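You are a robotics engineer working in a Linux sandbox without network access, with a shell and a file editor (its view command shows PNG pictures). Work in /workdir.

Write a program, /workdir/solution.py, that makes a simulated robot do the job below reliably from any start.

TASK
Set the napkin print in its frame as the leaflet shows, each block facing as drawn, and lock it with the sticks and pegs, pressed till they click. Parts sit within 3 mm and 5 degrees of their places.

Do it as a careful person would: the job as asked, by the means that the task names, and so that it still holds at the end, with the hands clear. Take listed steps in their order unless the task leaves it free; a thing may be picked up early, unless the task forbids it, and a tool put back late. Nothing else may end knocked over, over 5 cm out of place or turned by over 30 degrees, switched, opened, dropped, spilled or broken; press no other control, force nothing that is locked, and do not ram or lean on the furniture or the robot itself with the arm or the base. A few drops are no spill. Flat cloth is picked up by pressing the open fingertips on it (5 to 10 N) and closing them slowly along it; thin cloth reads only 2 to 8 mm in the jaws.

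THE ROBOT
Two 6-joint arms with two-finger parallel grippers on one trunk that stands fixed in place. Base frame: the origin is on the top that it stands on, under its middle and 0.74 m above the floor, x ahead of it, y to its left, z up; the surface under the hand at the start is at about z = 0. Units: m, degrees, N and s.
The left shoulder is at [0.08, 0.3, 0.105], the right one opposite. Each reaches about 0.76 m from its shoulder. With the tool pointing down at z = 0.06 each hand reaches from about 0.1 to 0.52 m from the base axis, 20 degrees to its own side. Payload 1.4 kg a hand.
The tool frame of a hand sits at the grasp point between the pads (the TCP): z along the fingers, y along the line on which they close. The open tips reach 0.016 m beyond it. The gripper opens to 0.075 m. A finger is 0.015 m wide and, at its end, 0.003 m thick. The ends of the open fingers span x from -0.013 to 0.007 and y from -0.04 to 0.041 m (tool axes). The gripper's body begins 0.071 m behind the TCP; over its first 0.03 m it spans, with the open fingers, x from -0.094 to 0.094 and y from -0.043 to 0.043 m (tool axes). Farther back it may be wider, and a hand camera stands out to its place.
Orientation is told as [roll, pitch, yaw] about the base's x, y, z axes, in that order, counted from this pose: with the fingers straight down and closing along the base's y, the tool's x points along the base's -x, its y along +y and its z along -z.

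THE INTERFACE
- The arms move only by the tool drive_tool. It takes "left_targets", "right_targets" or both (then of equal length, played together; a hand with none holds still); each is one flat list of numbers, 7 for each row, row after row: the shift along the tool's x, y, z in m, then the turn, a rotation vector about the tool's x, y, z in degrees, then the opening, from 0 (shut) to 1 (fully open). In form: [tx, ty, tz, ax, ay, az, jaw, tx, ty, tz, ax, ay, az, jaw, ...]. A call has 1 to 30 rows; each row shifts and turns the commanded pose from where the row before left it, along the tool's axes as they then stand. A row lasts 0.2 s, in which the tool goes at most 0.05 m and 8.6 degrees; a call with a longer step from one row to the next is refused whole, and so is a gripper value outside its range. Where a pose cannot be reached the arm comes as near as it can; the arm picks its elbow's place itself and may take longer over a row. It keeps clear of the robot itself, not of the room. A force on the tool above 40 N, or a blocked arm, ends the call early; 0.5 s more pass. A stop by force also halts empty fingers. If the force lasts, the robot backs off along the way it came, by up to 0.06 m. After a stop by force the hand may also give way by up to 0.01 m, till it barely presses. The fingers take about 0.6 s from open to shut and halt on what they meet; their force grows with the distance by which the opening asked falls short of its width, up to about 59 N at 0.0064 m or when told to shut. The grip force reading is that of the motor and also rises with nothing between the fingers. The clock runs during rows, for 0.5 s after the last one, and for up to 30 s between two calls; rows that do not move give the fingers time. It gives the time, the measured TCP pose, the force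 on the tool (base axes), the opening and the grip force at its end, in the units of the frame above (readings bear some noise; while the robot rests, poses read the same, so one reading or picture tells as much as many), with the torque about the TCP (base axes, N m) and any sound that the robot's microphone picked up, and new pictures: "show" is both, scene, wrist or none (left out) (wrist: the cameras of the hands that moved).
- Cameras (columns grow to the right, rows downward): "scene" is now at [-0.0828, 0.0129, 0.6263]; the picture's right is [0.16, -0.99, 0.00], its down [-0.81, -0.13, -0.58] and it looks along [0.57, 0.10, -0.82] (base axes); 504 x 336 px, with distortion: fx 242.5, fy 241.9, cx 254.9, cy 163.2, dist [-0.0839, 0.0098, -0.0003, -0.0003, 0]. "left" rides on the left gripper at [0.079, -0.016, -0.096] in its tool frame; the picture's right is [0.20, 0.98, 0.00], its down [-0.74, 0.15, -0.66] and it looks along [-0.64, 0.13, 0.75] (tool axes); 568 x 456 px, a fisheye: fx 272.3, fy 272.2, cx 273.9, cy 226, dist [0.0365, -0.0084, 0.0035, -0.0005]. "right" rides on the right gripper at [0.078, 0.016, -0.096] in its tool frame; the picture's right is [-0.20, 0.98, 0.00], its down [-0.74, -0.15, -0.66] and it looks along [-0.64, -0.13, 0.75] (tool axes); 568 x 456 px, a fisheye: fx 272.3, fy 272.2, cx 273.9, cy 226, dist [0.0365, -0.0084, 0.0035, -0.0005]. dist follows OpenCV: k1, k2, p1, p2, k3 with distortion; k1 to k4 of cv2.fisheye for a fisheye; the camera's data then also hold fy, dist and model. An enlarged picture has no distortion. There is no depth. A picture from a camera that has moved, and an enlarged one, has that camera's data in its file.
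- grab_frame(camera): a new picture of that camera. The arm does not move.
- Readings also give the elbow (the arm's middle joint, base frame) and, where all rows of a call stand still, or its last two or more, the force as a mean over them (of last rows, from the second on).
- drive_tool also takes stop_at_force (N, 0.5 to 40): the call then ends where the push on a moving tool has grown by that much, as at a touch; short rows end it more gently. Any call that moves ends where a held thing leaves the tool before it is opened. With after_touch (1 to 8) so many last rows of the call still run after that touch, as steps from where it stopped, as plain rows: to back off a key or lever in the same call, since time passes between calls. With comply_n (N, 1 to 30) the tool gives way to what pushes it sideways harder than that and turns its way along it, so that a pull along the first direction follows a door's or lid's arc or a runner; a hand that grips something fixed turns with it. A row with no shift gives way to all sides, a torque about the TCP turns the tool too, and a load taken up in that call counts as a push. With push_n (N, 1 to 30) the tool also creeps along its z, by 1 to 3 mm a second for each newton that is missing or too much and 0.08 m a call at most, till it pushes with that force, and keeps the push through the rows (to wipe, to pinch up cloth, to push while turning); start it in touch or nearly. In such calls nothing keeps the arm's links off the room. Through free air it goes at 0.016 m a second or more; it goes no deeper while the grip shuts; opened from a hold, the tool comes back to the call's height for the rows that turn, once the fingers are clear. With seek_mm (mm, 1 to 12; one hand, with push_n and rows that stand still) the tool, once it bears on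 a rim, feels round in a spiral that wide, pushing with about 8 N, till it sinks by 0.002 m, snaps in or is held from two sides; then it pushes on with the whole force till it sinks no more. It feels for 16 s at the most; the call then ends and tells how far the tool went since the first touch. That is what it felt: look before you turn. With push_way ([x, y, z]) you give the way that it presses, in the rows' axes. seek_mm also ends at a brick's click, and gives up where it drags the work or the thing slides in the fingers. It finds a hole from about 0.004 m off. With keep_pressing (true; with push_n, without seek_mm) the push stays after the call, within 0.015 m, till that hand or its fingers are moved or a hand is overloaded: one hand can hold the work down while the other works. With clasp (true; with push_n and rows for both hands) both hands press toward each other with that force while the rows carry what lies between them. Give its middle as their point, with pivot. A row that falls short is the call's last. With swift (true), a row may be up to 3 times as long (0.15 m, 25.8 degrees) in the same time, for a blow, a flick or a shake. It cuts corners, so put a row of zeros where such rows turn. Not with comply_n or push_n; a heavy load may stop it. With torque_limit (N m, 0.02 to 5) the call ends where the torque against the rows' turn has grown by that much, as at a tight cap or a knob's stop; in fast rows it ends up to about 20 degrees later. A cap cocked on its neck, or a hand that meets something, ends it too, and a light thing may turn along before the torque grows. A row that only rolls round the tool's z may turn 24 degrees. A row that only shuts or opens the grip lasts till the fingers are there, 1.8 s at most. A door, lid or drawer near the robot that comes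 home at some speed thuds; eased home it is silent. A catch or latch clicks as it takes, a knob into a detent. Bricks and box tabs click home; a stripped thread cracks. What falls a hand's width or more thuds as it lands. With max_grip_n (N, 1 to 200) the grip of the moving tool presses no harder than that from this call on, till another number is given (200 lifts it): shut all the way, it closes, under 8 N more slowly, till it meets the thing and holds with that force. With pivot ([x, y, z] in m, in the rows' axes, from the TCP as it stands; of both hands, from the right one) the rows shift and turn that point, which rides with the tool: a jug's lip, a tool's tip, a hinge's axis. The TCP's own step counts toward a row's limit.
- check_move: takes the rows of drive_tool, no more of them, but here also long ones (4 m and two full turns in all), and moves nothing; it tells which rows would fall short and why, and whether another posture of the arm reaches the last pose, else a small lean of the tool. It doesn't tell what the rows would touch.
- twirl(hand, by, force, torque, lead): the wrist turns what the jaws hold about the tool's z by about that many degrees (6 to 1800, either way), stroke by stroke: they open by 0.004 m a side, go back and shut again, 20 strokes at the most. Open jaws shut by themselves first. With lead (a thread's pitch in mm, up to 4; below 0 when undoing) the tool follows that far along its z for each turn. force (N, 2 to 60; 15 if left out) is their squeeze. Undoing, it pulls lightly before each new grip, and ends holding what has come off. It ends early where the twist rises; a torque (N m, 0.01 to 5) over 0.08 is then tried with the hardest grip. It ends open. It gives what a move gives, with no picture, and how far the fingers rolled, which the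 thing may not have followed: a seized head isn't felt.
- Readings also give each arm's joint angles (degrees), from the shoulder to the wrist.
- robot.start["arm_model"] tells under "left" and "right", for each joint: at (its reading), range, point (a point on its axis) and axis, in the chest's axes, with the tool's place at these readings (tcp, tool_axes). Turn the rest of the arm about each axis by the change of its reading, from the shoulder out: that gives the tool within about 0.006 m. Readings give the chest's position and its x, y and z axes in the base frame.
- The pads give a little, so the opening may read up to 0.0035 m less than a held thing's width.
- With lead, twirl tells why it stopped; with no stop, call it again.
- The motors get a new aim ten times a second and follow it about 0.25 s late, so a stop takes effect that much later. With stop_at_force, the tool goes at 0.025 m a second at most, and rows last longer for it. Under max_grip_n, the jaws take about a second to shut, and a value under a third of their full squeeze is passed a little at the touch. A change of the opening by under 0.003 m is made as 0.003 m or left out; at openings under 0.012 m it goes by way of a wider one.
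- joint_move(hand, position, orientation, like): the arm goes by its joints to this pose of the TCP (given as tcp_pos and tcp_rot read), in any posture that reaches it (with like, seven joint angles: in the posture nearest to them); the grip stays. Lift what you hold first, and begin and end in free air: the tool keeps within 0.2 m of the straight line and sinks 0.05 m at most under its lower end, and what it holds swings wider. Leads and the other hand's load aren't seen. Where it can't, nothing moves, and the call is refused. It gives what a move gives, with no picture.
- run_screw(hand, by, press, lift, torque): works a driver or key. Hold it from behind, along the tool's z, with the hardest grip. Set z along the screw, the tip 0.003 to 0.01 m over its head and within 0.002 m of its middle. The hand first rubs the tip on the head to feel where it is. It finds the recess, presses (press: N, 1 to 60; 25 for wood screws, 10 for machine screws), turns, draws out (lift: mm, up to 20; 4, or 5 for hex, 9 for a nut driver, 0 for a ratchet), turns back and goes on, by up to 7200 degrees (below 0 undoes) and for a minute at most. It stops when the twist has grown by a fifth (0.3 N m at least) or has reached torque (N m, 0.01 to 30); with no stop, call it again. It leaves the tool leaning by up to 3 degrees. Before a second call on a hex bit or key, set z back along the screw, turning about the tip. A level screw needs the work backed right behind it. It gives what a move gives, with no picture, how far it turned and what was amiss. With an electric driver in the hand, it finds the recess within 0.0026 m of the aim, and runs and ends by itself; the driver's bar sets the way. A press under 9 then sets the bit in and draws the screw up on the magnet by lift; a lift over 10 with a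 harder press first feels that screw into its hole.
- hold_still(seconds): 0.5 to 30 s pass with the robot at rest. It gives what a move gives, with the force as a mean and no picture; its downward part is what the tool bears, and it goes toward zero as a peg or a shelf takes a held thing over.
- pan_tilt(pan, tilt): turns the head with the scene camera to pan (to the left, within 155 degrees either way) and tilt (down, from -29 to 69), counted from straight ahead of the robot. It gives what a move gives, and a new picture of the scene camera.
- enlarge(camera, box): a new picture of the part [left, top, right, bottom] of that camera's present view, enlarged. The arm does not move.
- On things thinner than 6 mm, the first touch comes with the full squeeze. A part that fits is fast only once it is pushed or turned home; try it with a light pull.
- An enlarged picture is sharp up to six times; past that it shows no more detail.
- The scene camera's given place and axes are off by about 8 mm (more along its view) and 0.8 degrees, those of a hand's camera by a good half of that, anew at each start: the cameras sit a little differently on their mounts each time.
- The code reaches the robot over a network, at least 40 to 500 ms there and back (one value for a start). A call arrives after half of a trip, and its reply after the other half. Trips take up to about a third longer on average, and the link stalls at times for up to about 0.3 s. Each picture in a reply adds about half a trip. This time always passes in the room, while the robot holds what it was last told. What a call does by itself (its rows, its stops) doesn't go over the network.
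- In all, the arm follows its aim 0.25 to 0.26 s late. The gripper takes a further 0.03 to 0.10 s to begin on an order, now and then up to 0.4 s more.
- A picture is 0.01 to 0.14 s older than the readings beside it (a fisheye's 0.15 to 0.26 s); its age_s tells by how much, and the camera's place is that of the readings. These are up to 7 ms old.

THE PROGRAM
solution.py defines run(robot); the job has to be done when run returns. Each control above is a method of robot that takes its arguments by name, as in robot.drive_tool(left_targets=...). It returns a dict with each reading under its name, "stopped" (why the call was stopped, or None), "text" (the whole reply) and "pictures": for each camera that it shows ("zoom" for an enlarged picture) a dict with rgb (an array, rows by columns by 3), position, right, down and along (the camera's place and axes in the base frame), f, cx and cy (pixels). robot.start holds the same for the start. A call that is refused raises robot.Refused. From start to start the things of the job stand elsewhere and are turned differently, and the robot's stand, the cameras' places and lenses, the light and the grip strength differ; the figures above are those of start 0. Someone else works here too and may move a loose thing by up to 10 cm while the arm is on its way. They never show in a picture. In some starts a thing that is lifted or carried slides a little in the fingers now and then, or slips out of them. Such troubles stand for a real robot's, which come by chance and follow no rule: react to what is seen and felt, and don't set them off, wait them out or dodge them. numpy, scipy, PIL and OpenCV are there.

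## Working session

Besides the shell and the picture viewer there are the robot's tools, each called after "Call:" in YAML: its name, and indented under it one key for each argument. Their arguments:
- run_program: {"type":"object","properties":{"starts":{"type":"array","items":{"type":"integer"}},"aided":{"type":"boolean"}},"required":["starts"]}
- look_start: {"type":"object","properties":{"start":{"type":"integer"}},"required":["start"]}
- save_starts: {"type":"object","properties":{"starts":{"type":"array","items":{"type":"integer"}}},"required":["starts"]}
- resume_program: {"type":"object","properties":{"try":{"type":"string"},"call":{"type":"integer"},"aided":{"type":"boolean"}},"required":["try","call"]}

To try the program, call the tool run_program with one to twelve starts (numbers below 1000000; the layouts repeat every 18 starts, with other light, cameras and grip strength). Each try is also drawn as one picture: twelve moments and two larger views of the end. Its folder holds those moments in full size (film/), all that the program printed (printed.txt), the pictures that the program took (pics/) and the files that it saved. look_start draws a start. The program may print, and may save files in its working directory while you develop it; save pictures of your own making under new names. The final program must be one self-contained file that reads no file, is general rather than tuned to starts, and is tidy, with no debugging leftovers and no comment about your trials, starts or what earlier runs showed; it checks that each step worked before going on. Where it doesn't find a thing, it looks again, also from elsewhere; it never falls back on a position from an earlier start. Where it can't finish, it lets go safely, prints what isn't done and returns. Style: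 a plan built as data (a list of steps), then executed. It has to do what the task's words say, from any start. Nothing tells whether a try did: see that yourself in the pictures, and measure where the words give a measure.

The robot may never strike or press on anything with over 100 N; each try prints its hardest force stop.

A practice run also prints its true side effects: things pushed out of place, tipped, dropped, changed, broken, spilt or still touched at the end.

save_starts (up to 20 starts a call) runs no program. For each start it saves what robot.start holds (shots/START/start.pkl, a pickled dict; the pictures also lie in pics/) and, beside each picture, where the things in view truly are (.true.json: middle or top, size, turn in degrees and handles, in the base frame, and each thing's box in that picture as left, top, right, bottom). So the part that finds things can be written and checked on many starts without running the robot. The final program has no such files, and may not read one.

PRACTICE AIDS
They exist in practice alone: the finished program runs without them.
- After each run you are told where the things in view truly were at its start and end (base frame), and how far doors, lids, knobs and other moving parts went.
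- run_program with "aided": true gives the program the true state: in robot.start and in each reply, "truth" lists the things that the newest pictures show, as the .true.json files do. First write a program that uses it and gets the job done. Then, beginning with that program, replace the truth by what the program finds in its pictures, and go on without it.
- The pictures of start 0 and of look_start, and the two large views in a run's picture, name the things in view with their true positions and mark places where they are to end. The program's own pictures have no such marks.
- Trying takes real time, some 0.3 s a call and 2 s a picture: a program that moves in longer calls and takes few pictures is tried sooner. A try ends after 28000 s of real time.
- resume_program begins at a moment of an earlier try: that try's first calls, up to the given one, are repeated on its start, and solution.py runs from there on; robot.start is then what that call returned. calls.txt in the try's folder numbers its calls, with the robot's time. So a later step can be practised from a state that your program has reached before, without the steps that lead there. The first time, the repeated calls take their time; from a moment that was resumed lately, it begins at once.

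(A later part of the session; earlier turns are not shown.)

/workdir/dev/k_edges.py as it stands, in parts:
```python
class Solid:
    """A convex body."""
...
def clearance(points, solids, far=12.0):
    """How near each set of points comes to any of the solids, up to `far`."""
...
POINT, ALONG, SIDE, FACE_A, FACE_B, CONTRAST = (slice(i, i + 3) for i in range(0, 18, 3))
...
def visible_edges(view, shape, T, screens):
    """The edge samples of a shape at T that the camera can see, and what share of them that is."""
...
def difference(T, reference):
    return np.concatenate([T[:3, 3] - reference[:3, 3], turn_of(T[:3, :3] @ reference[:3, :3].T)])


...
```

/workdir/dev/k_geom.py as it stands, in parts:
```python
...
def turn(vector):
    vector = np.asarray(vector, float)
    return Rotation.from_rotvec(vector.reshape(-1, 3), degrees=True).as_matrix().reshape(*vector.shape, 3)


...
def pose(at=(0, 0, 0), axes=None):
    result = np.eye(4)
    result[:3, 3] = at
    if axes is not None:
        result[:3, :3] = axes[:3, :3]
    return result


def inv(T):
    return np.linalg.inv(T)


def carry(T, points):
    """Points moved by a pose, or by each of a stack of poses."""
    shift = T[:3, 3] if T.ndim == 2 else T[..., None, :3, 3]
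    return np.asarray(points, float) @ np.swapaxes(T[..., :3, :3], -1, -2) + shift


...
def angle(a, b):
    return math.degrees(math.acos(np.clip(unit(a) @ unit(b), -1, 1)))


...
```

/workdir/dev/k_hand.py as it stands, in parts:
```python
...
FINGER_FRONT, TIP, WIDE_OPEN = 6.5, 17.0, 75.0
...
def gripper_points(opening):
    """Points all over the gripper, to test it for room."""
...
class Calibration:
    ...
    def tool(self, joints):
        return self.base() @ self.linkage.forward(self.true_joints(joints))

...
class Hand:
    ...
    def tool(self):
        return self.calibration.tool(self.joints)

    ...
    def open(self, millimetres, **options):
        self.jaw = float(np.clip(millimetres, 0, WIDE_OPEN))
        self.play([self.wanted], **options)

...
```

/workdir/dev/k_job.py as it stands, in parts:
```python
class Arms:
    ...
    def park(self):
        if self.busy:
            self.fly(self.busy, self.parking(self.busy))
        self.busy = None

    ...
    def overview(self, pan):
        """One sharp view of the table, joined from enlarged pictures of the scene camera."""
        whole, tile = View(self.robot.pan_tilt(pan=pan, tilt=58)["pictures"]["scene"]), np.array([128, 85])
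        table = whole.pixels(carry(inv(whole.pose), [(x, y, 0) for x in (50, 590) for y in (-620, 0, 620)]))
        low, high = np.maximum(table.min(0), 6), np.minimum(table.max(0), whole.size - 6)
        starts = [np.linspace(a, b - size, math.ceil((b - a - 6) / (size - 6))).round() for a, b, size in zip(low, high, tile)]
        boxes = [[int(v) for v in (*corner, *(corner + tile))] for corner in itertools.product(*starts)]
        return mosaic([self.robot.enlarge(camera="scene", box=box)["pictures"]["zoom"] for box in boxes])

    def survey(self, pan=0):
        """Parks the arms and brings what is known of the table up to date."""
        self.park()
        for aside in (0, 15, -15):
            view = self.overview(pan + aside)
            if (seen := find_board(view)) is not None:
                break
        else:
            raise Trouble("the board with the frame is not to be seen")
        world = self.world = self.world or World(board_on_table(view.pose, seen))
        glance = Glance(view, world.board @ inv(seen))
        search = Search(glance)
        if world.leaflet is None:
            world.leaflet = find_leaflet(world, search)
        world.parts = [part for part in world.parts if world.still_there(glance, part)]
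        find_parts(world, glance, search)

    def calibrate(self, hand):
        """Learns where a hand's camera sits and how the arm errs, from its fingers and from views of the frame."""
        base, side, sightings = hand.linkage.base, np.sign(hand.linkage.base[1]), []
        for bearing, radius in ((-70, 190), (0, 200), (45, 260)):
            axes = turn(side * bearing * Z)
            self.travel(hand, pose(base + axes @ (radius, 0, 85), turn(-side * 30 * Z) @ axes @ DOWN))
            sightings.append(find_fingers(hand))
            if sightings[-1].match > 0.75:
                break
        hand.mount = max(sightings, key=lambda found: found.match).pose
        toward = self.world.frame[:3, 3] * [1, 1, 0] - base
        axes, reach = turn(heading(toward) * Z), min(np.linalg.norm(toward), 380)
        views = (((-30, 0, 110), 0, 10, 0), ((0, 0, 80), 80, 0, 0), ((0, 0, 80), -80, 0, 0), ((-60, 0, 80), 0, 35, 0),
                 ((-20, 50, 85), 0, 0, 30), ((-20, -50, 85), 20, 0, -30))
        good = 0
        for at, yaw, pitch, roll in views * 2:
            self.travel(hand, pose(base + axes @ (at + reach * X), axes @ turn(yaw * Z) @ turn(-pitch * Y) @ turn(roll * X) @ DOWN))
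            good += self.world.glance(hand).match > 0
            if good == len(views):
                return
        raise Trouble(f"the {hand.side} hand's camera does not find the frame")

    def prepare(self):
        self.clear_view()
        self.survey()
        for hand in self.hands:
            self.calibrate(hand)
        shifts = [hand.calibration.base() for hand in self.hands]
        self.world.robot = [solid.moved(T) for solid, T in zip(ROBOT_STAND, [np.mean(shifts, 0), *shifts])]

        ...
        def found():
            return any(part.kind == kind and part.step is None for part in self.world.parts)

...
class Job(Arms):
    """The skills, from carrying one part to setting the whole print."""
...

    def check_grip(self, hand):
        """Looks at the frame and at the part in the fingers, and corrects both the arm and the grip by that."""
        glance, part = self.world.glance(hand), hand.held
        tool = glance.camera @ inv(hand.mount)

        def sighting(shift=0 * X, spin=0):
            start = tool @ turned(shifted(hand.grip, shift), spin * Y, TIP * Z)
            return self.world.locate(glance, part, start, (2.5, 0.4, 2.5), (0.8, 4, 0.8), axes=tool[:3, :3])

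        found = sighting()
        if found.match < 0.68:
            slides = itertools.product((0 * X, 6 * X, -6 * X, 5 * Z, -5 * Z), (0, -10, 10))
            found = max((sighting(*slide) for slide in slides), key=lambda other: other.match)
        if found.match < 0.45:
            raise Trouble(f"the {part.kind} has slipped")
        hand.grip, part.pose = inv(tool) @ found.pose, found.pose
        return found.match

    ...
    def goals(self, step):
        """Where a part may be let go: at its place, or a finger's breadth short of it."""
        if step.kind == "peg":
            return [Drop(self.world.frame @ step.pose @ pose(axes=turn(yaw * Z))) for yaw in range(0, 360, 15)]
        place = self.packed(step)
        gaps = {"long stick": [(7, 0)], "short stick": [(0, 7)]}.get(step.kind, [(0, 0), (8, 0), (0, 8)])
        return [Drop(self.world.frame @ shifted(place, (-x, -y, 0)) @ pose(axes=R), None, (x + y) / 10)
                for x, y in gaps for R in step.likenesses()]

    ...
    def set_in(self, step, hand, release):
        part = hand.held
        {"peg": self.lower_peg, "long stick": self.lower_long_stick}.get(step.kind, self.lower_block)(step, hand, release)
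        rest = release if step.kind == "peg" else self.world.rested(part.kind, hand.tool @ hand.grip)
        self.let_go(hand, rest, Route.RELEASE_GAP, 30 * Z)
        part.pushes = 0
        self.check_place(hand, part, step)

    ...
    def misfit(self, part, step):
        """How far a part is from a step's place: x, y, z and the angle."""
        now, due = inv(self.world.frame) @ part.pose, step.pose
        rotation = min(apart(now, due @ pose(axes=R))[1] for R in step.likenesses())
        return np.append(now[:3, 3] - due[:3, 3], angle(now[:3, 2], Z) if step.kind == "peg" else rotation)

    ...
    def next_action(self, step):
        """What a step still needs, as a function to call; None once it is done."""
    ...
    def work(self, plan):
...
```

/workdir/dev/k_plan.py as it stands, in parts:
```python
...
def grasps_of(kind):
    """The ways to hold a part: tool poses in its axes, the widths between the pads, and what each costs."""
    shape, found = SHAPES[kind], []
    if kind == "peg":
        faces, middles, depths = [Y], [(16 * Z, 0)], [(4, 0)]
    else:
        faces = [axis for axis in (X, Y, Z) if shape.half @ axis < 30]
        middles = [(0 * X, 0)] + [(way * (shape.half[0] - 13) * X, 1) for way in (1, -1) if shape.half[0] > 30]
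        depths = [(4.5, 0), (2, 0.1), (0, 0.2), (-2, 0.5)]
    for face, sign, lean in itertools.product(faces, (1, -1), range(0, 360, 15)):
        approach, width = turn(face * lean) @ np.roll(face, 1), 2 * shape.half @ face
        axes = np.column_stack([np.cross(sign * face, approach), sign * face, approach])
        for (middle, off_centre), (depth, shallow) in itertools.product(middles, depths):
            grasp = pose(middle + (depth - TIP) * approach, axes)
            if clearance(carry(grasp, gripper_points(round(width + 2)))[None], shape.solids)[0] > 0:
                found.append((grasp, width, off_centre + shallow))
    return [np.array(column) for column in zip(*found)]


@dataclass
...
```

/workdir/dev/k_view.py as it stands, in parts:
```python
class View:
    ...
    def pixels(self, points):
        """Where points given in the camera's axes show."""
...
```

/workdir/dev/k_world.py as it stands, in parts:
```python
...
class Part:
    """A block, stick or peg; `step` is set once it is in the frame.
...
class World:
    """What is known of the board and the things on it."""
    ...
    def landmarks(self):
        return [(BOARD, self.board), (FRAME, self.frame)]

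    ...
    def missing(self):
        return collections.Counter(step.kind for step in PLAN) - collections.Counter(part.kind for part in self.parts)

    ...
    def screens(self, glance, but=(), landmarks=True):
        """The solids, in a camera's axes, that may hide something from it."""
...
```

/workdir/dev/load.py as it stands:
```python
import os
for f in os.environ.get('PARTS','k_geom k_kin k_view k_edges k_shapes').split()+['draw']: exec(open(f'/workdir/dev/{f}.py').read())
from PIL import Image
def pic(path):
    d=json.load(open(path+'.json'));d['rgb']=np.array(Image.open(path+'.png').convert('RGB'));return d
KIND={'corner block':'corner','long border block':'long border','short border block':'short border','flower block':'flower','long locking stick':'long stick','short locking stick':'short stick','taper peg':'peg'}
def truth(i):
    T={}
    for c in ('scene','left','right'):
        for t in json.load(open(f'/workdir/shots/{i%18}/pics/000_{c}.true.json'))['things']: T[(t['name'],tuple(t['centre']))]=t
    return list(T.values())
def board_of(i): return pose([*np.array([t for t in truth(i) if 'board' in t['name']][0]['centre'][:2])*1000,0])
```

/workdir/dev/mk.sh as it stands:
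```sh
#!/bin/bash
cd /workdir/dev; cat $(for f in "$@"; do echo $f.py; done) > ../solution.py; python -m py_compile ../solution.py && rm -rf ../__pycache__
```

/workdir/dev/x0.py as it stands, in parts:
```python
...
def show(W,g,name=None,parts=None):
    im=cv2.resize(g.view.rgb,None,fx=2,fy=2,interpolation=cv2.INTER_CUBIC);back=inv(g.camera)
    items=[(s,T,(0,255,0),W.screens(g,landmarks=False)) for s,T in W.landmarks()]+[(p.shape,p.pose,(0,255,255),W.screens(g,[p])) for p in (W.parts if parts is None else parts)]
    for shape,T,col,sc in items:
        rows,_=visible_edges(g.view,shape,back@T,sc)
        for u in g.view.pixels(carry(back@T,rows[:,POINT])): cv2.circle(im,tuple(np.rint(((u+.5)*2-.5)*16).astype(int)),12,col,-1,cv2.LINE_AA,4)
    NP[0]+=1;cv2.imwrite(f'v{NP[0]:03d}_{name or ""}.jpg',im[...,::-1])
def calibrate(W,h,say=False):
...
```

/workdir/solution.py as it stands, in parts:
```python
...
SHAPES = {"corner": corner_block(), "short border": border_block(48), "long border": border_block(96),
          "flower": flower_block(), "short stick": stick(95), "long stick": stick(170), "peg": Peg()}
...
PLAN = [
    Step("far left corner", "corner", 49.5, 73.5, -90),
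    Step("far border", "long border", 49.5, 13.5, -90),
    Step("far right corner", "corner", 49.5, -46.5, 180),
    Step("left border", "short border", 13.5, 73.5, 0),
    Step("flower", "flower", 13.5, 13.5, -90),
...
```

```bash
cd /workdir; python - <<'E'
p='/workdir/dev/k_plan.py';s=open(p).read()
a=s.index('    shape, found = SHAPES[kind], []');b=s.index('    return [np.array(column) for column in zip(*found)]')
s=s[:a]+'''    shape, found = SHAPES[kind], []
    if kind == "peg":
        holds = [(turn(roll * Z) @ Y, Z, z * Z, width, cost + abs(roll) / 80) for roll in (0, -25, 25) for z, width, cost in ((16, 20.6, 0), (1, 11.8, 0.6))]
        depths = [(4, 0), (1.5, 0.4)]
    else:
        middles = [(0, 0)] + [(way * (shape.half[0] - 13), 1) for way in (1, -1) if shape.half[0] > 30]
        holds = [(face, np.roll(face, 1), x * X, 2 * shape.half @ face, cost) for face in (X, Y, Z) if shape.half @ face < 30
                 for x, cost in middles if x * face[0] == 0]
        depths = [(4.5, 0), (2, 0.1), (0, 0.2), (-2, 0.5)]
    for (face, first, middle, width, cost), sign, lean in itertools.product(holds, (1, -1), range(0, 360, 15)):
        approach = turn(face * lean) @ first
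        axes = np.column_stack([np.cross(sign * face, approach), sign * face, approach])
        for depth, shallow in depths:
            grasp = pose(middle + (depth - TIP) * approach, axes)
            if clearance(carry(grasp, gripper_points(round(width + 2)))[None], shape.solids)[0] > 0:
                found.append((grasp, width, cost + shallow))
'''+s[b:]
open(p,'w').write(s)
p='/workdir/dev/k_job.py';s=open(p).read()
s=s.replace('{"long stick": [(7, 0)], "short stick": [(0, 7)]}','{"long stick": [(7, 0), (9, 0)], "short stick": [(0, 8.5), (0, 10)]}')
open(p,'w').write(s)
E
cat > dev/k_run.py <<'E'


def run(robot):
    job = Job(robot)
    try:
        job.prepare()
        job.work(PLAN)
        print("The print is set and locked.")
    except (Defeat, Trouble, robot.Refused) as reason:
        left = [step.name for step in PLAN if job.world is None or job.next_action(step)]
        print(f"Stopping, as {reason}. Not done: {', '.join(left)}.")
    job.park()
E
cat > dev/x1.py <<'E'


import pickle, time, traceback, os
np.set_printoptions(suppress=True,precision=1,linewidth=170)
NP=[0];LOG=open('log.txt','w');CALLS=[0]
def say(*a): print(*a,file=LOG,flush=True)
def show(W,g,name=''):
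    im=cv2.resize(g.view.rgb,None,fx=2 if g.hand else 1,fy=2 if g.hand else 1,interpolation=cv2.INTER_CUBIC);back=inv(g.camera);k=2 if g.hand else 1
    items=[(s,T,(0,255,0),W.screens(g,landmarks=False)) for s,T in W.landmarks()]+[(p.shape,p.pose,(0,255,255),W.screens(g,[p])) for p in W.parts]
    for shape,T,col,sc in items:
        rows,_=visible_edges(g.view,shape,back@T,sc)
        for u in g.view.pixels(carry(back@T,rows[:,POINT])): cv2.circle(im,tuple(np.rint(((u+.5)*k-.5)*16).astype(int)),12,col,-1,cv2.LINE_AA,4)
    NP[0]+=1;cv2.imwrite(f'v{NP[0]:03d}.jpg',im[...,::-1]);return f'v{NP[0]:03d}'
def snap(J):
    r=J.robot;J.robot=None
    for h in J.hands: h.robot=None;h.reply={k:v for k,v in h.reply.items() if k!='pictures'}
    def flat(o):
        if isinstance(o,Part): return ('Part',{**o.__dict__,'step':PLAN.index(o.step) if o.step else None})
        return o
    W=J.world
    d=dict(board=W.board,robot=[s.corners for s in W.robot],leaflet=W.leaflet.corners,parts=[flat(p) for p in W.parts],busy=J.hands.index(J.busy) if J.busy else None,
      hands=[dict(state=h.calibration.state,cover=h.calibration.cover,mount=h.mount,joints=h.joints,wanted=h.wanted,lead=h.lead,aim=h.aim,jaw=h.jaw,width=h.width) for h in J.hands],link=LINK[0])
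    pickle.dump(d,open(f's{CALLS[0]:04d}.pkl','wb'));J.robot=r
    for h in J.hands: h.robot=r
LINK=[None]
class Spy:
    def __init__(s,r): s.r=r;s.start=r.start;s.Refused=r.Refused;s.keys=set(r.start);LINK[0]={k:v for k,v in r.start.items()}
    def __getattr__(s,n):
        def f(**k):
            x=getattr(s.r,n)(**k);CALLS[0]+=1
            for key in set(x)-s.keys:
                if 'mean' not in key: say('      NEW',CALLS[0],key,x[key])
            if x['stopped']: say('      STOP',CALLS[0],x['stopped'])
            return x
        return f
def wrapf(owner,name,after):
    f=getattr(owner,name) if not isinstance(owner,dict) else owner[name]
    def g(*a,**k):
        pre=after(None,*a) 
        try: r=f(*a,**k)
        except BaseException as e: say('   !!',name,repr(e));raise
        if pre: pre(r)
        return r
    setattr(owner,name,g) if not isinstance(owner,dict) else owner.__setitem__(name,g)
def _gl(_,W,h):
    t=h.tool
    def p(g): W.last=g;say('      glance',h.side[0],CALLS[0],round(g.match,2),difference(h.tool,t))
    return p
def _ex(_,W,g,p):
    T=p.pose;return lambda m:say('    examine',p.kind,round(m,2),difference(p.pose,T),'' if p.ink_known else 'ink?',show(W,g))
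def _cg(_,J,h):
    T=h.grip;return lambda m:say('    grip',round(m,2),difference(h.grip,T),'w',round(h.width,1),show(J.world,J.world.last))
def _pick(_,J,p,hop):
    T=p.pose@hop.grasp;say('  pick',p.kind,hop.hand.side,'cost',round(hop.cost,1),'at',p.pose[:3,3],'lean',round(angle(T[:3,2],-Z)),round(angle((hop.release@hop.grasp)[:3,2],-Z)),'tip',carry(T,TIP*Z)[2].round(1),'to',(inv(J.world.frame)@hop.release)[:3,3],'final' if hop.rest is None else 'stage')
def _cp(_,J,h,p,step): return lambda r:say('    misfit',step.name,J.misfit(p,step))
def _fetch(_,J,step): snap(J);say('FETCH',step.name,'call',CALLS[0],'t',max(h.reply['time'] for h in J.hands),'cpu',round(time.process_time()))
def _push(_,J,p,*a): snap(J);say('PUSH',p.step.name,a,'call',CALLS[0])
def _fp(_,W,g,s): return lambda r:say('SURVEY',CALLS[0],'missing',dict(W.missing()),'placed',sum(p.step is not None for p in W.parts),show(W,g))
def _bear(_,h,f,post=None):
    post=h.wanted if post is None else post
    return lambda r:say('      bear',f,'tip off',carry(h.tool,TIP*Z)-carry(h.calibration.tool(post),TIP*Z),'force',h.force,h.heard)
def _ff(_,h): return lambda r:say('  fingers',round(r.match,2))
def _mv(_,h,*P):
    return lambda r:(say('      moved',difference(h.tool,P[-1])) if h.held and h.held.kind in('peg','long stick') and h.tool[2,3]<80 else None)
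for o,n,a in ((World,'glance',_gl),(World,'examine',_ex),(Job,'check_grip',_cg),(Job,'pick',_pick),(Job,'check_place',_cp),(Job,'fetch',_fetch),(Job,'push',_push),(Job,'press',_push),(globals(),'find_parts',_fp),(Hand,'bear',_bear),(globals(),'find_fingers',_ff),(Hand,'move',_mv)): wrapf(o,n,a)
_run=run;RESUME=None
def restore(J):
    d=pickle.load(open(RESUME,'rb'));CALLS[0]=int(RESUME[-8:-4]);W=J.world=World(d['board']);W.robot=[Solid(c) for c in d['robot']];W.leaflet=Solid(d['leaflet'])
    W.parts=[Part(**{**p,'step':None if p['step'] is None else PLAN[p['step']]}) for _,p in d['parts']];J.busy=None if d['busy'] is None else J.hands[d['busy']]
    for h,x in zip(J.hands,d['hands']):
        h.calibration.state,h.calibration.cover=x.pop('state'),x.pop('cover');h.__dict__.update(x)
def run(robot):
    r=Spy(robot)
    if RESUME: r.start=LINK[0]=pickle.load(open(RESUME,'rb'))['link'];Job.prepare=restore
    try: _run(r)
    except Exception: say(traceback.format_exc());raise
    print('calls',CALLS[0],'cpu',round(time.process_time()))
E
cat > dev/b.sh <<'E'
#!/bin/bash
/workdir/dev/mk.sh k_geom k_kin k_view k_edges k_shapes k_hand k_world k_find k_plan k_steps k_job k_run "$@"
E
chmod +x dev/b.sh; dev/b.sh x1; python /tmp/p.py 133 143 129
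```

```text
133 10  l0/0| l0/0| l0/0| l0/0| r15/15| r15/15| l30/40 l15/15| l0/0| l0/0 r45/45| r8/0| l0/0| r33/30| r25/25 l35/45
143 2  r0/0| r0/0| l15/15| r0/0| r15/15| r0/0| l15/15| l0/0 r0/0| l15/15| r0/0| r5/0| r35/45| r5/5 r35/45
129 12  l0/0| l0/0| l0/0| l0/0| r0/0 l0/0| r0/0| l28/15| l0/0| l30/40 l0/0| r0/0 l0/70 r0/0| l8/15| r33/30| r35/45
```

Call:
run_program:
  starts: [144,146]

```text
start 144: the program ran to its end; ended at 1099 s after 558 calls; force stops 0; side effects: none; picture: runs/013_start144/film.png
truly, at the start (base frame, m): corner block middle [0.203, 0.23, 0.021], turned -169.0 degrees; corner block middle [0.235, 0.28, 0.021], turned -90.0 degrees; corner block middle [0.294, 0.399, 0.021], turned -79.0 degrees; corner block middle [0.267, -0.129, 0.021], turned 76.0 degrees; long border block middle [0.43, 0.232, 0.021], turned 97.0 degrees; long border block middle [0.309, 0.296, 0.021], turned 103.0 degrees; short border block middle [0.244, -0.08, 0.021], turned -157.0 degrees; short border block middle [0.326, 0.215, 0.021], turned 23.0 degrees; flower block middle [0.309, -0.34, 0.021], turned -45.0 degrees; long locking stick middle [0.41, 0.05, 0.018], turned -90.0 degrees; short locking stick middle [0.437, -0.186, 0.018], turned -150.0 degrees; taper peg middle [0.42, -0.334, 0.017], turned 149.0 degrees; taper peg middle [0.445, -0.081, 0.017], turned -103.0 degrees; printing parts board middle [0.325, 0.05, 0.011], turned -90.0 degrees; printing frame middle [0.29, 0.05, 0.019], turned -90.0 degrees; dress form middle [0.61, 0.52, 0.03], turned 80.0 degrees
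truly, at the end (base frame, m): corner block middle [0.267, 0.004, 0.03], turned 91.0 degrees; corner block middle [0.34, 0.124, 0.03], turned -90.0 degrees; corner block middle [0.269, 0.124, 0.03], turned 0.0 degrees; corner block middle [0.34, 0.004, 0.03], turned 180.0 degrees; long border block middle [0.269, 0.064, 0.03], turned 90.0 degrees; long border block middle [0.34, 0.064, 0.03], turned -90.0 degrees; short border block middle [0.304, 0.124, 0.03], turned 0.0 degrees; short border block middle [0.304, 0.004, 0.03], turned 180.0 degrees; flower block middle [0.304, 0.064, 0.03], turned -90.0 degrees; long locking stick middle [0.244, 0.049, 0.032], turned -89.0 degrees; short locking stick middle [0.302, -0.013, 0.027], turned -180.0 degrees; taper peg middle [0.437, -0.33, 0.017], turned 171.0 degrees; taper peg middle [0.445, -0.081, 0.017], turned -103.0 degrees
Trying again: something is in the way of the right hand.
Trying again: no hand can take the long stick.
Trying again: no hand can take the long stick.
Trying again: no hand can take the long stick.
Trying again: no hand can take the long stick.
Trying again: no hand can take the long stick.
Trying again: no hand can take the long stick.
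Trying again: no hand can take the long stick.
Trying again: no hand can take the long stick.
Trying again: no hand can take the long stick.
Trying again: no hand can take the long stick.
Trying again: no hand can take the long stick.
Trying again: no hand can take the long stick.
Trying again: no hand can take the long stick.
Trying again: no hand can take the long stick.
Trying again: no hand can take the long stick.
Stopping, as too many attempts have failed. Not done: long stick, near peg, right peg.
calls 558 cpu 174

start 146: the program ran to its end; ended at 1174 s after 554 calls; force stops 0; side effects: none; picture: runs/013_start146/film.png
truly, at the start (base frame, m): corner block middle [0.172, 0.145, 0.015], turned 115.0 degrees; corner block middle [0.166, 0.256, 0.012], turned 29.0 degrees; corner block middle [0.243, 0.398, 0.021], turned 7.0 degrees; corner block middle [0.33, 0.207, 0.021], turned -63.0 degrees; long border block middle [0.399, 0.233, 0.021], turned 116.0 degrees; long border block middle [0.308, 0.285, 0.021], turned -54.0 degrees; short border block middle [0.276, -0.131, 0.021], turned -155.0 degrees; short border block middle [0.33, -0.115, 0.021], turned -90.0 degrees; flower block middle [0.428, -0.162, 0.021], turned 73.0 degrees; long locking stick middle [0.494, 0.049, 0.005], turned -94.0 degrees; short locking stick middle [0.303, -0.244, 0.018], turned 158.0 degrees; taper peg middle [0.223, -0.191, 0.017], turned -142.0 degrees; taper peg middle [0.346, -0.168, 0.017], turned -160.0 degrees; printing parts board middle [0.325, 0.05, 0.011], turned -90.0 degrees; printing frame middle [0.29, 0.05, 0.019], turned -90.0 degrees; printing leaflet middle [0.629, -0.025, 0.133], turned -84.0 degrees
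truly, at the end (base frame, m): corner block middle [0.268, 0.124, 0.03], turned 0.0 degrees; corner block middle [0.166, 0.256, 0.012], turned 29.0 degrees; corner block middle [0.34, 0.124, 0.03], turned -90.0 degrees; corner block middle [0.34, 0.004, 0.03], turned 180.0 degrees; long border block middle [0.268, 0.063, 0.03], turned 90.0 degrees; long border block middle [0.34, 0.064, 0.03], turned -90.0 degrees; short border block middle [0.304, 0.124, 0.03], turned 0.0 degrees; short border block middle [0.304, 0.004, 0.03], turned 180.0 degrees; flower block middle [0.304, 0.064, 0.03], turned -90.0 degrees; long locking stick middle [0.494, 0.049, 0.005], turned -94.0 degrees; short locking stick middle [0.303, -0.244, 0.018], turned 158.0 degrees; taper peg middle [0.223, -0.191, 0.017], turned -142.0 degrees; taper peg middle [0.346, -0.168, 0.017], turned -160.0 degrees
Trying again: something is in the way of the left hand.
Trying again: the corner is not where it was.
Trying again: something is in the way of the left hand.
Trying again: something is in the way of the left hand.
Trying again: something is in the way of the left hand.
Trying again: the left arm was stopped: stopped in row 4 (left hand): the held thing left the tool; the commanded pose is now the measured one.
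Trying again: the left arm was stopped: stopped in row 15 (left hand): the arm was blocked (arm near the robot's body); the commanded pose is now the measured one.
Trying again: something is in the way of the left hand.
Trying again: the left arm was stopped: stopped in row 30 (left hand): the arm was blocked (arm near the robot's body); the commanded pose is now the measured one.
Trying again: something is in the way of the left hand.
Trying again: something is in the way of the left hand.
Trying again: something is in the way of the left hand.
Trying again: something is in the way of the left hand.
Trying again: something is in the way of the left hand.
Trying again: something is in the way of the left hand.
Trying again: something is in the way of the left hand.
Stopping, as too many attempts have failed. Not done: near right corner, short stick, long stick, near peg, right peg.
calls 554 cpu 181
```

```bash
cd /workdir; grep -n "FETCH\|PUSH\|SURVEY\|!!\|misfit\|fingers\|NEW" runs/013_start144/log.txt | cut -c1-130 | head -48; sed -n '/FETCH short stick/,/SURVEY/p' runs/013_start144/log.txt | cut -c1-170
```

```text
1:      NEW 1 left joints allow a turn about the tool's z of [120.0, -120.0]
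2:      NEW 2 right joints allow a turn about the tool's z of [120.0, -120.0]
3:      NEW 4 3.42 times; it has an f, cx and cy of its own 
4:      NEW 5 3.39 times; it has an f, cx and cy of its own 
5:      NEW 6 3.79 times; it has an f, cx and cy of its own 
6:      NEW 7 3.77 times; it has an f, cx and cy of its own 
7:      NEW 8 3.79 times; it has an f, cx and cy of its own 
8:      NEW 9 3.77 times; it has an f, cx and cy of its own 
9:      NEW 10 3.41 times; it has an f, cx and cy of its own 
10:      NEW 11 3.38 times; it has an f, cx and cy of its own 
11:SURVEY 11 missing {} placed 0 v001
12:      NEW 12 left joints allow a turn about the tool's z of [100.0, -150.0]
13:      NEW 13 left joints allow a turn about the tool's z of [100.0, -160.0]
14:      NEW 14 taken 
15:      NEW 15 2.46 times; it has an f, cx and cy of its own 
16:  fingers 0.87
17:      NEW 16 left joints allow a turn about the tool's z of [120.0, -120.0]
18:      NEW 17 taken 
20:      NEW 18 left joints allow a turn about the tool's z of [200.0, -40.0]
21:      NEW 19 taken 
23:      NEW 20 left joints allow a turn about the tool's z of [40.0, -200.0]
24:      NEW 21 taken 
26:      NEW 22 left joints allow a turn about the tool's z of [120.0, -120.0]
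27:      NEW 23 taken 
29:      NEW 24 left joints allow a turn about the tool's z of [130.0, -110.0]
30:      NEW 25 taken 
32:      NEW 26 left joints allow a turn about the tool's z of [140.0, -100.0]
33:      NEW 27 taken 
35:      NEW 28 left joints allow a turn about the tool's z of [120.0, -120.0]
36:      NEW 29 left joints allow a turn about the tool's z of [120.0, -120.0]
37:      NEW 30 right joints allow a turn about the tool's z of [150.0, -100.0]
38:      NEW 31 right joints allow a turn about the tool's z of [160.0, -90.0]
39:      NEW 32 taken 
40:      NEW 33 2.46 times; it has an f, cx and cy of its own 
41:  fingers 0.85
42:      NEW 34 right joints allow a turn about the tool's z of [120.0, -120.0]
43:      NEW 35 taken 
45:      NEW 36 right joints allow a turn about the tool's z of [200.0, -40.0]
46:      NEW 37 taken 
48:      NEW 38 right joints allow a turn about the tool's z of [40.0, -200.0]
49:      NEW 39 taken 
51:      NEW 40 right joints allow a turn about the tool's z of [120.0, -130.0]
52:      NEW 41 taken 
54:      NEW 42 right joints allow a turn about the tool's z of [120.0, -120.0]
55:      NEW 43 taken 
57:      NEW 44 right joints allow a turn about the tool's z of [130.0, -110.0]
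58:      NEW 45 taken 
60:FETCH far left corner call 45 t 106.2 cpu 21
FETCH short stick call 305 t 659.1 cpu 36
  pick short stick right cost 3.2 at [ 449.1 -178.9   18.8] lean 5 0 tip 16.8 to [ 13.5 -73.8  18.9] final
      NEW 306 left joints allow a turn about the tool's z of [120.0, -130.0]
      NEW 307 left joints allow a turn about the tool's z of [120.0, -120.0]
      NEW 308 right joints allow a turn about the tool's z of [130.0, -110.0]
      NEW 309 right joints allow a turn about the tool's z of [130.0, -110.0]
      NEW 310 taken 
      glance r 310 0.86 [ 0.5  0.4  1.1  0.2 -0.2 -0.2]
    examine short stick 0.83 [ 0.9  1.3 -0.9  4.3  1.8  0.6]  v059
      NEW 311 right joints allow a turn about the tool's z of [130.0, -110.0]
      NEW 312 right joints allow a turn about the tool's z of [130.0, -110.0]
      NEW 313 right joints allow a turn about the tool's z of [130.0, -110.0]
      NEW 314 taken 
      glance r 314 0.87 [ 0.7  0.7 -0.2 -0.  -0.2 -0.1]
    examine short stick 0.84 [-0.9 -0.6  1.2 -3.3 -1.2 -0.7]  v060
      NEW 315 right joints allow a turn about the tool's z of [130.0, -110.0]
      NEW 316 right joints allow a turn about the tool's z of [130.0, -110.0]
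      NEW 317 right joints allow a turn about the tool's z of [70.0, -170.0]
      NEW 318 taken 
      glance r 318 0.81 [-0.   0.8 -0.4  0.  -0.1  0.1]
    grip 0.71 [ 0.7 -0.3  0.3  0.2 -1.  -0.2] w 9.0 v061
      NEW 319 right joints allow a turn about the tool's z of [70.0, -170.0]
      NEW 320 right joints allow a turn about the tool's z of [70.0, -170.0]
      NEW 321 right joints allow a turn about the tool's z of [70.0, -170.0]
      NEW 322 right joints allow a turn about the tool's z of [70.0, -170.0]
      NEW 323 taken 
      glance r 323 0.86 [ 0.3  0.6 -0.4  0.1 -0.1  0.1]
    grip 0.81 [-0.1 -0.  -0.1 -0.3 -0.3  0.1] w 9.0 v062
      NEW 324 right joints allow a turn about the tool's z of [70.0, -170.0]
      NEW 325 right joints allow a turn about the tool's z of [70.0, -170.0]
      NEW 326 right joints allow a turn about the tool's z of [70.0, -170.0]
      NEW 327 taken 
      glance r 327 0.85 [ 0.5  1.4 -1.   0.1 -0.1  0.1]
    examine short stick 0.84 [ 0.8 -0.7 -0.   0.1  0.  -0.5]  v063
    misfit short stick [  0.1 -10.1  -0.    0.4]
PUSH short stick (np.int64(1),) call 327
      NEW 328 right joints allow a turn about the tool's z of [80.0, -160.0]
      NEW 329 taken 
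      glance r 329 0.8 [-0.1  0.1 -0.  -0.  -0.1  0.2]
      NEW 330 right joints allow a turn about the tool's z of [70.0, -170.0]
      NEW 331 right joints allow a turn about the tool's z of [70.0, -170.0]
      NEW 332 right joints allow a turn about the tool's z of [70.0, -160.0]
      NEW 333 right joints allow a turn about the tool's z of [70.0, -170.0]
      NEW 334 right joints allow a turn about the tool's z of [70.0, -170.0]
      bear [-0.1  5.  -0. ] tip off [1.3 3.6 1.1] force [ 1.4 -3.4 -0.5] 
      NEW 335 right joints allow a turn about the tool's z of [70.0, -170.0]
      NEW 336 right joints allow a turn about the tool's z of [70.0, -170.0]
      NEW 337 taken 
      glance r 337 0.79 [-0.4  0.8 -0.4 -0.  -0.1  0.2]
    examine short stick 0.86 [-0.6  1.5  0.   0.1  0.1 -0. ]  v064
    misfit short stick [-0.5  1.5  0.   0.1]
FETCH long stick call 337 t 729.5 cpu 37
  pick long stick left cost 3.3 at [417.6  57.   18. ] lean 0 0 tip 16.0 to [-48.5   0.   18.9] final
      NEW 338 right joints allow a turn about the tool's z of [120.0, -120.0]
      NEW 339 right joints allow a turn about the tool's z of [120.0, -120.0]
      NEW 340 left joints allow a turn about the tool's z of [80.0, -170.0]
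      NEW 341 left joints allow a turn about the tool's z of [60.0, -20.0]
      NEW 342 taken 
      glance l 342 0.84 [ 0.1 -0.1  1.3 -0.1 -0.1 -0.1]
    examine long stick 0.81 [ 0.7  0.4  0.1 -0.   0.   0. ]  v065
      NEW 343 left joints allow a turn about the tool's z of [60.0, -170.0]
      NEW 344 left joints allow a turn about the tool's z of [60.0, -170.0]
      NEW 345 left joints allow a turn about the tool's z of [60.0, -170.0]
      NEW 346 taken 
      glance l 346 0.74 [ 1.4  1.1  0.4 -0.1 -0.1  0.2]
    examine long stick 0.64 [ 0.1 -3.  -0.   0.   0.   0.2]  v066
      NEW 347 left joints allow a turn about the tool's z of [60.0, -170.0]
      NEW 348 left joints allow a turn about the tool's z of [60.0, -170.0]
      NEW 349 left joints allow a turn about the tool's z of [60.0, -170.0]
      NEW 350 left joints allow a turn about the tool's z of [60.0, -170.0]
      NEW 351 left joints allow a turn about the tool's z of [80.0, -160.0]
      NEW 352 taken 
      glance l 352 0.76 [-0.4  0.7  0.1  0.   0.2  0.1]
    grip 0.65 [ 5.8  0.4 -2.2 -0.7  4.   0.5] w 9.0 v067
      NEW 353 left joints allow a turn about the tool's z of [80.0, -160.0]
      moved [-0.2  0.5 -0.4  0.1  0.1  0. ]
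      NEW 354 left joints allow a turn about the tool's z of [80.0, -160.0]
      moved [ 0.8 -1.   2.5 -0.2 -0.5  0.3]
      NEW 355 left joints allow a turn about the tool's z of [80.0, -160.0]
      moved [ 0.3 -0.5  0.7 -0.1 -0.2 -0.2]
      NEW 356 left joints allow a turn about the tool's z of [80.0, -160.0]
      moved [ 0.4 -0.7  0.2 -0.2 -0.2 -0.2]
      NEW 357 taken 
      glance l 357 0.63 [-0.1  0.5 -0.2 -0.   0.1 -0. ]
    grip 0.53 [-2.8 -0.1 -3.3  0.4 -4.5 -0.5] w 9.0 v068
      NEW 358 left joints allow a turn about the tool's z of [80.0, -160.0]
      moved [-1.1 -0.5 11.4 -0.8  0.2 -0.1]
      NEW 359 left joints allow a turn about the tool's z of [80.0, -160.0]
      NEW 360 left joints allow a turn about the tool's z of [80.0, -160.0]
      NEW 361 taken 
      glance l 361 0.73 [-0.   0.  -0.  -0.1  0.1  0.1]
    examine long stick 0.64 [ 1.5  1.9 -0.  -0.  -0.   1.5]  v069
    misfit long stick [-8.7  1.3 -0.   1.4]
PUSH long stick (np.int64(0),) call 361
      NEW 362 left joints allow a turn about the tool's z of [90.0, -150.0]
      NEW 363 taken 
      glance l 363 0.56 [-0.9  0.2  0.4 -0.   0.2 -0.2]
      NEW 364 left joints allow a turn about the tool's z of [90.0, -150.0]
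      NEW 365 left joints allow a turn about the tool's z of [90.0, -150.0]
      NEW 366 left joints allow a turn about the tool's z of [90.0, -150.0]
      NEW 367 left joints allow a turn about the tool's z of [90.0, -150.0]
      NEW 368 left joints allow a turn about the tool's z of [90.0, -160.0]
      bear [5.  0.1 0. ] tip off [ 3.1 -1.8  0.8] force [-3.5 -2.5 -0.3] 
      NEW 369 left joints allow a turn about the tool's z of [90.0, -150.0]
      NEW 370 left joints allow a turn about the tool's z of [90.0, -150.0]
      NEW 371 taken 
      glance l 371 0.71 [0.1 0.9 0.3 0.  0.1 0.1]
    examine long stick 0.81 [ 0.5 -0.4 -0.   0.6 -2.  -0.2]  v070
    misfit long stick [ 0.5  0.8 -0.   2.1]
FETCH near peg call 371 t 811.9 cpu 43
  pick peg right cost 4.0 at [ 435.3 -328.3   17. ] lean 35 45 tip 16.5 to [-51.6  13.   26.4] final
      NEW 372 left joints allow a turn about the tool's z of [120.0, -130.0]
      NEW 373 left joints allow a turn about the tool's z of [120.0, -120.0]
      NEW 374 right joints allow a turn about the tool's z of [70.0, -60.0]
      NEW 375 taken 
      glance r 375 0.8 [ 1.7 -2.2  2.  -0.3 -0.6 -0.3]
    examine peg 0.86 [-1.1  1.1 -0.   0.   0.   1.2]  v071
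      NEW 376 right joints allow a turn about the tool's z of [70.0, -60.0]
      NEW 377 right joints allow a turn about the tool's z of [70.0, -50.0]
      NEW 378 right joints allow a turn about the tool's z of [70.0, -50.0]
      NEW 379 taken 
      glance r 379 0.82 [ 0.3  0.1  0.6 -0.  -0.1  0. ]
    examine peg 0.84 [-0.1 -0.2  0.   0.   0.  -0.1]  v072
      NEW 380 right joints allow a turn about the tool's z of [70.0, -170.0]
      NEW 381 right joints allow a turn about the tool's z of [70.0, -170.0]
      NEW 382 right joints allow a turn about the tool's z of [70.0, -170.0]
      NEW 383 right joints allow a turn about the tool's z of [170.0, -60.0]
      NEW 384 right joints allow a turn about the tool's z of [210.0, -30.0]
      NEW 385 taken 
      glance r 385 0.76 [ 2.  -0.9 -0.8 -0.   0.  -0.2]
    grip 0.85 [ 1.  -0.5 -0.1  0.2 -0.1 -0.2] w 19.6 v073
      NEW 386 right joints allow a turn about the tool's z of [210.0, -30.0]
      NEW 387 right joints allow a turn about the tool's z of [210.0, -30.0]
      moved [-0.  -1.  -0.7 -0.1 -0.1 -0. ]
      NEW 388 right joints allow a turn about the tool's z of [210.0, -30.0]
      moved [-0.7  0.6  0.5  0.1 -0.   0.1]
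      NEW 389 right joints allow a turn about the tool's z of [210.0, -30.0]
      moved [-1.   0.6  0.3 -0.  -0.   0.1]
      NEW 390 taken 
      glance r 390 0.6 [ 1.  -0.2 -0.4  0.  -0.1 -0. ]
    grip 0.91 [-0.8 -0.2  1.1  0.1 -1.6 -0.1] w 19.6 v074
      NEW 391 right joints allow a turn about the tool's z of [210.0, -30.0]
      moved [ 0.3 -1.6 -0.6 -0.2  0.4 -0.1]
      NEW 392 right joints allow a turn about the tool's z of [210.0, -30.0]
      moved [-1.   0.7 -0.1  0.1 -0.  -0. ]
      NEW 393 right joints allow a turn about the tool's z of [210.0, -30.0]
      moved [ 0.4 -0.  -0.6 -0.1  0.  -0. ]
      NEW 394 right joints allow a turn about the tool's z of [210.0, -30.0]
      moved [-1.6  0.6  5.6  0.1  0.1  0.1]
      NEW 395 right joints allow a turn about the tool's z of [210.0, -30.0]
      moved [-2.   0.3 -0.2 -0.   0.3  0.3]
      NEW 396 right joints allow a turn about the tool's z of [210.0, -30.0]
      moved [-1.8 -0.8  0.8 -0.2  0.5 -0.1]
      NEW 397 right joints allow a turn about the tool's z of [210.0, -30.0]
      moved [-2.  -1.6 -0.2 -0.3  0.4  0. ]
      NEW 398 right joints allow a turn about the tool's z of [210.0, -30.0]
      moved [-1.7 -1.   5.6 -0.2  0.5 -0.2]
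      NEW 399 right joints allow a turn about the tool's z of [210.0, -30.0]
      moved [-0.8 -0.8 -0.4 -0.3  0.5 -0. ]
      NEW 400 right joints allow a turn about the tool's z of [210.0, -30.0]
      moved [-1.   0.7  1.2  0.1  0.   0.1]
      NEW 401 right joints allow a turn about the tool's z of [210.0, -30.0]
      moved [-0.8  0.2 -0.5 -0.1  0.3 -0.1]
      NEW 402 right joints allow a turn about the tool's z of [210.0, -30.0]
      moved [-0.9 -0.   5.7  0.5  0.6 -0. ]
      NEW 403 right joints allow a turn about the tool's z of [210.0, -30.0]
      moved [ 0.6  0.3  0.7  0.2 -0.1  0.1]
      NEW 404 right joints allow a turn about the tool's z of [210.0, -30.0]
      moved [ 0.6 -0.4 -0.3  0.1 -0.2  0.1]
      NEW 405 right joints allow a turn about the tool's z of [210.0, -30.0]
      moved [ 0.6 -0.6 -0.2 -0.2 -0.  -0.2]
      NEW 406 right joints allow a turn about the tool's z of [210.0, -30.0]
      moved [ 0.   0.8  6.1  0.4 -0.1  0.2]
      NEW 407 right joints allow a turn about the tool's z of [210.0, -30.0]
      moved [ 1.2  1.6  0.8  0.5 -0.3  0.2]
      NEW 408 right joints allow a turn about the tool's z of [210.0, -30.0]
      moved [ 1.4  0.  -0.2 -0.2 -0.2 -0.2]
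      NEW 409 right joints allow a turn about the tool's z of [210.0, -30.0]
      moved [ 1.1  1.1  1.4  0.4 -0.3  0.3]
      NEW 410 right joints allow a turn about the tool's z of [210.0, -30.0]
      moved [-0.1  1.3  5.6  0.6 -0.2 -0.2]
      NEW 411 right joints allow a turn about the tool's z of [210.0, -30.0]
      moved [ 0.4 -0.3  0.1  0.  -0.1 -0.3]
      NEW 412 right joints allow a turn about the tool's z of [210.0, -30.0]
      moved [-1.3  0.5  5.8  0.1  0.   0.1]
      NEW 413 right joints allow a turn about the tool's z of [210.0, -30.0]
      moved [-1.6 -1.2 -0.7 -0.4  0.3  0.1]
      NEW 414 right joints allow a turn about the tool's z of [210.0, -30.0]
      moved [-1.6  0.5 -0.1  0.1  0.3  0.1]
      NEW 415 right joints allow a turn about the tool's z of [210.0, -30.0]
      moved [-1.2 -0.4  1.  -0.3  0.4  0.1]
      NEW 416 right joints allow a turn about the tool's z of [210.0, -30.0]
      moved [-1.5 -0.7  5.4 -0.   0.5 -0.6]
      NEW 417 right joints allow a turn about the tool's z of [210.0, -30.0]
      moved [-3.9 -1.6 -0.5 -0.2  0.7  0. ]
      NEW 418 right joints allow a turn about the tool's z of [210.0, -30.0]
      moved [-3.5 -0.3 -0.9 -0.3  0.8 -0.2]
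      NEW 419 right joints allow a turn about the tool's z of [210.0, -30.0]
      moved [-3.1 -0.3  0.6 -0.2  0.9  0.2]
   !! fetch Trouble('something is in the way of the right hand')
      NEW 420 right joints allow a turn about the tool's z of [100.0, -140.0]
      NEW 421 right joints allow a turn about the tool's z of [70.0, -170.0]
      NEW 422 right joints allow a turn about the tool's z of [70.0, -170.0]
      NEW 423 right joints allow a turn about the tool's z of [120.0, -120.0]
      NEW 425 3.42 times; it has an f, cx and cy of its own 
      NEW 426 3.39 times; it has an f, cx and cy of its own 
      NEW 427 3.79 times; it has an f, cx and cy of its own 
      NEW 428 3.77 times; it has an f, cx and cy of its own 
      NEW 429 3.79 times; it has an f, cx and cy of its own 
      NEW 430 3.77 times; it has an f, cx and cy of its own 
      NEW 431 3.41 times; it has an f, cx and cy of its own 
      NEW 432 3.38 times; it has an f, cx and cy of its own 
SURVEY 432 missing {} placed 10 v075
```

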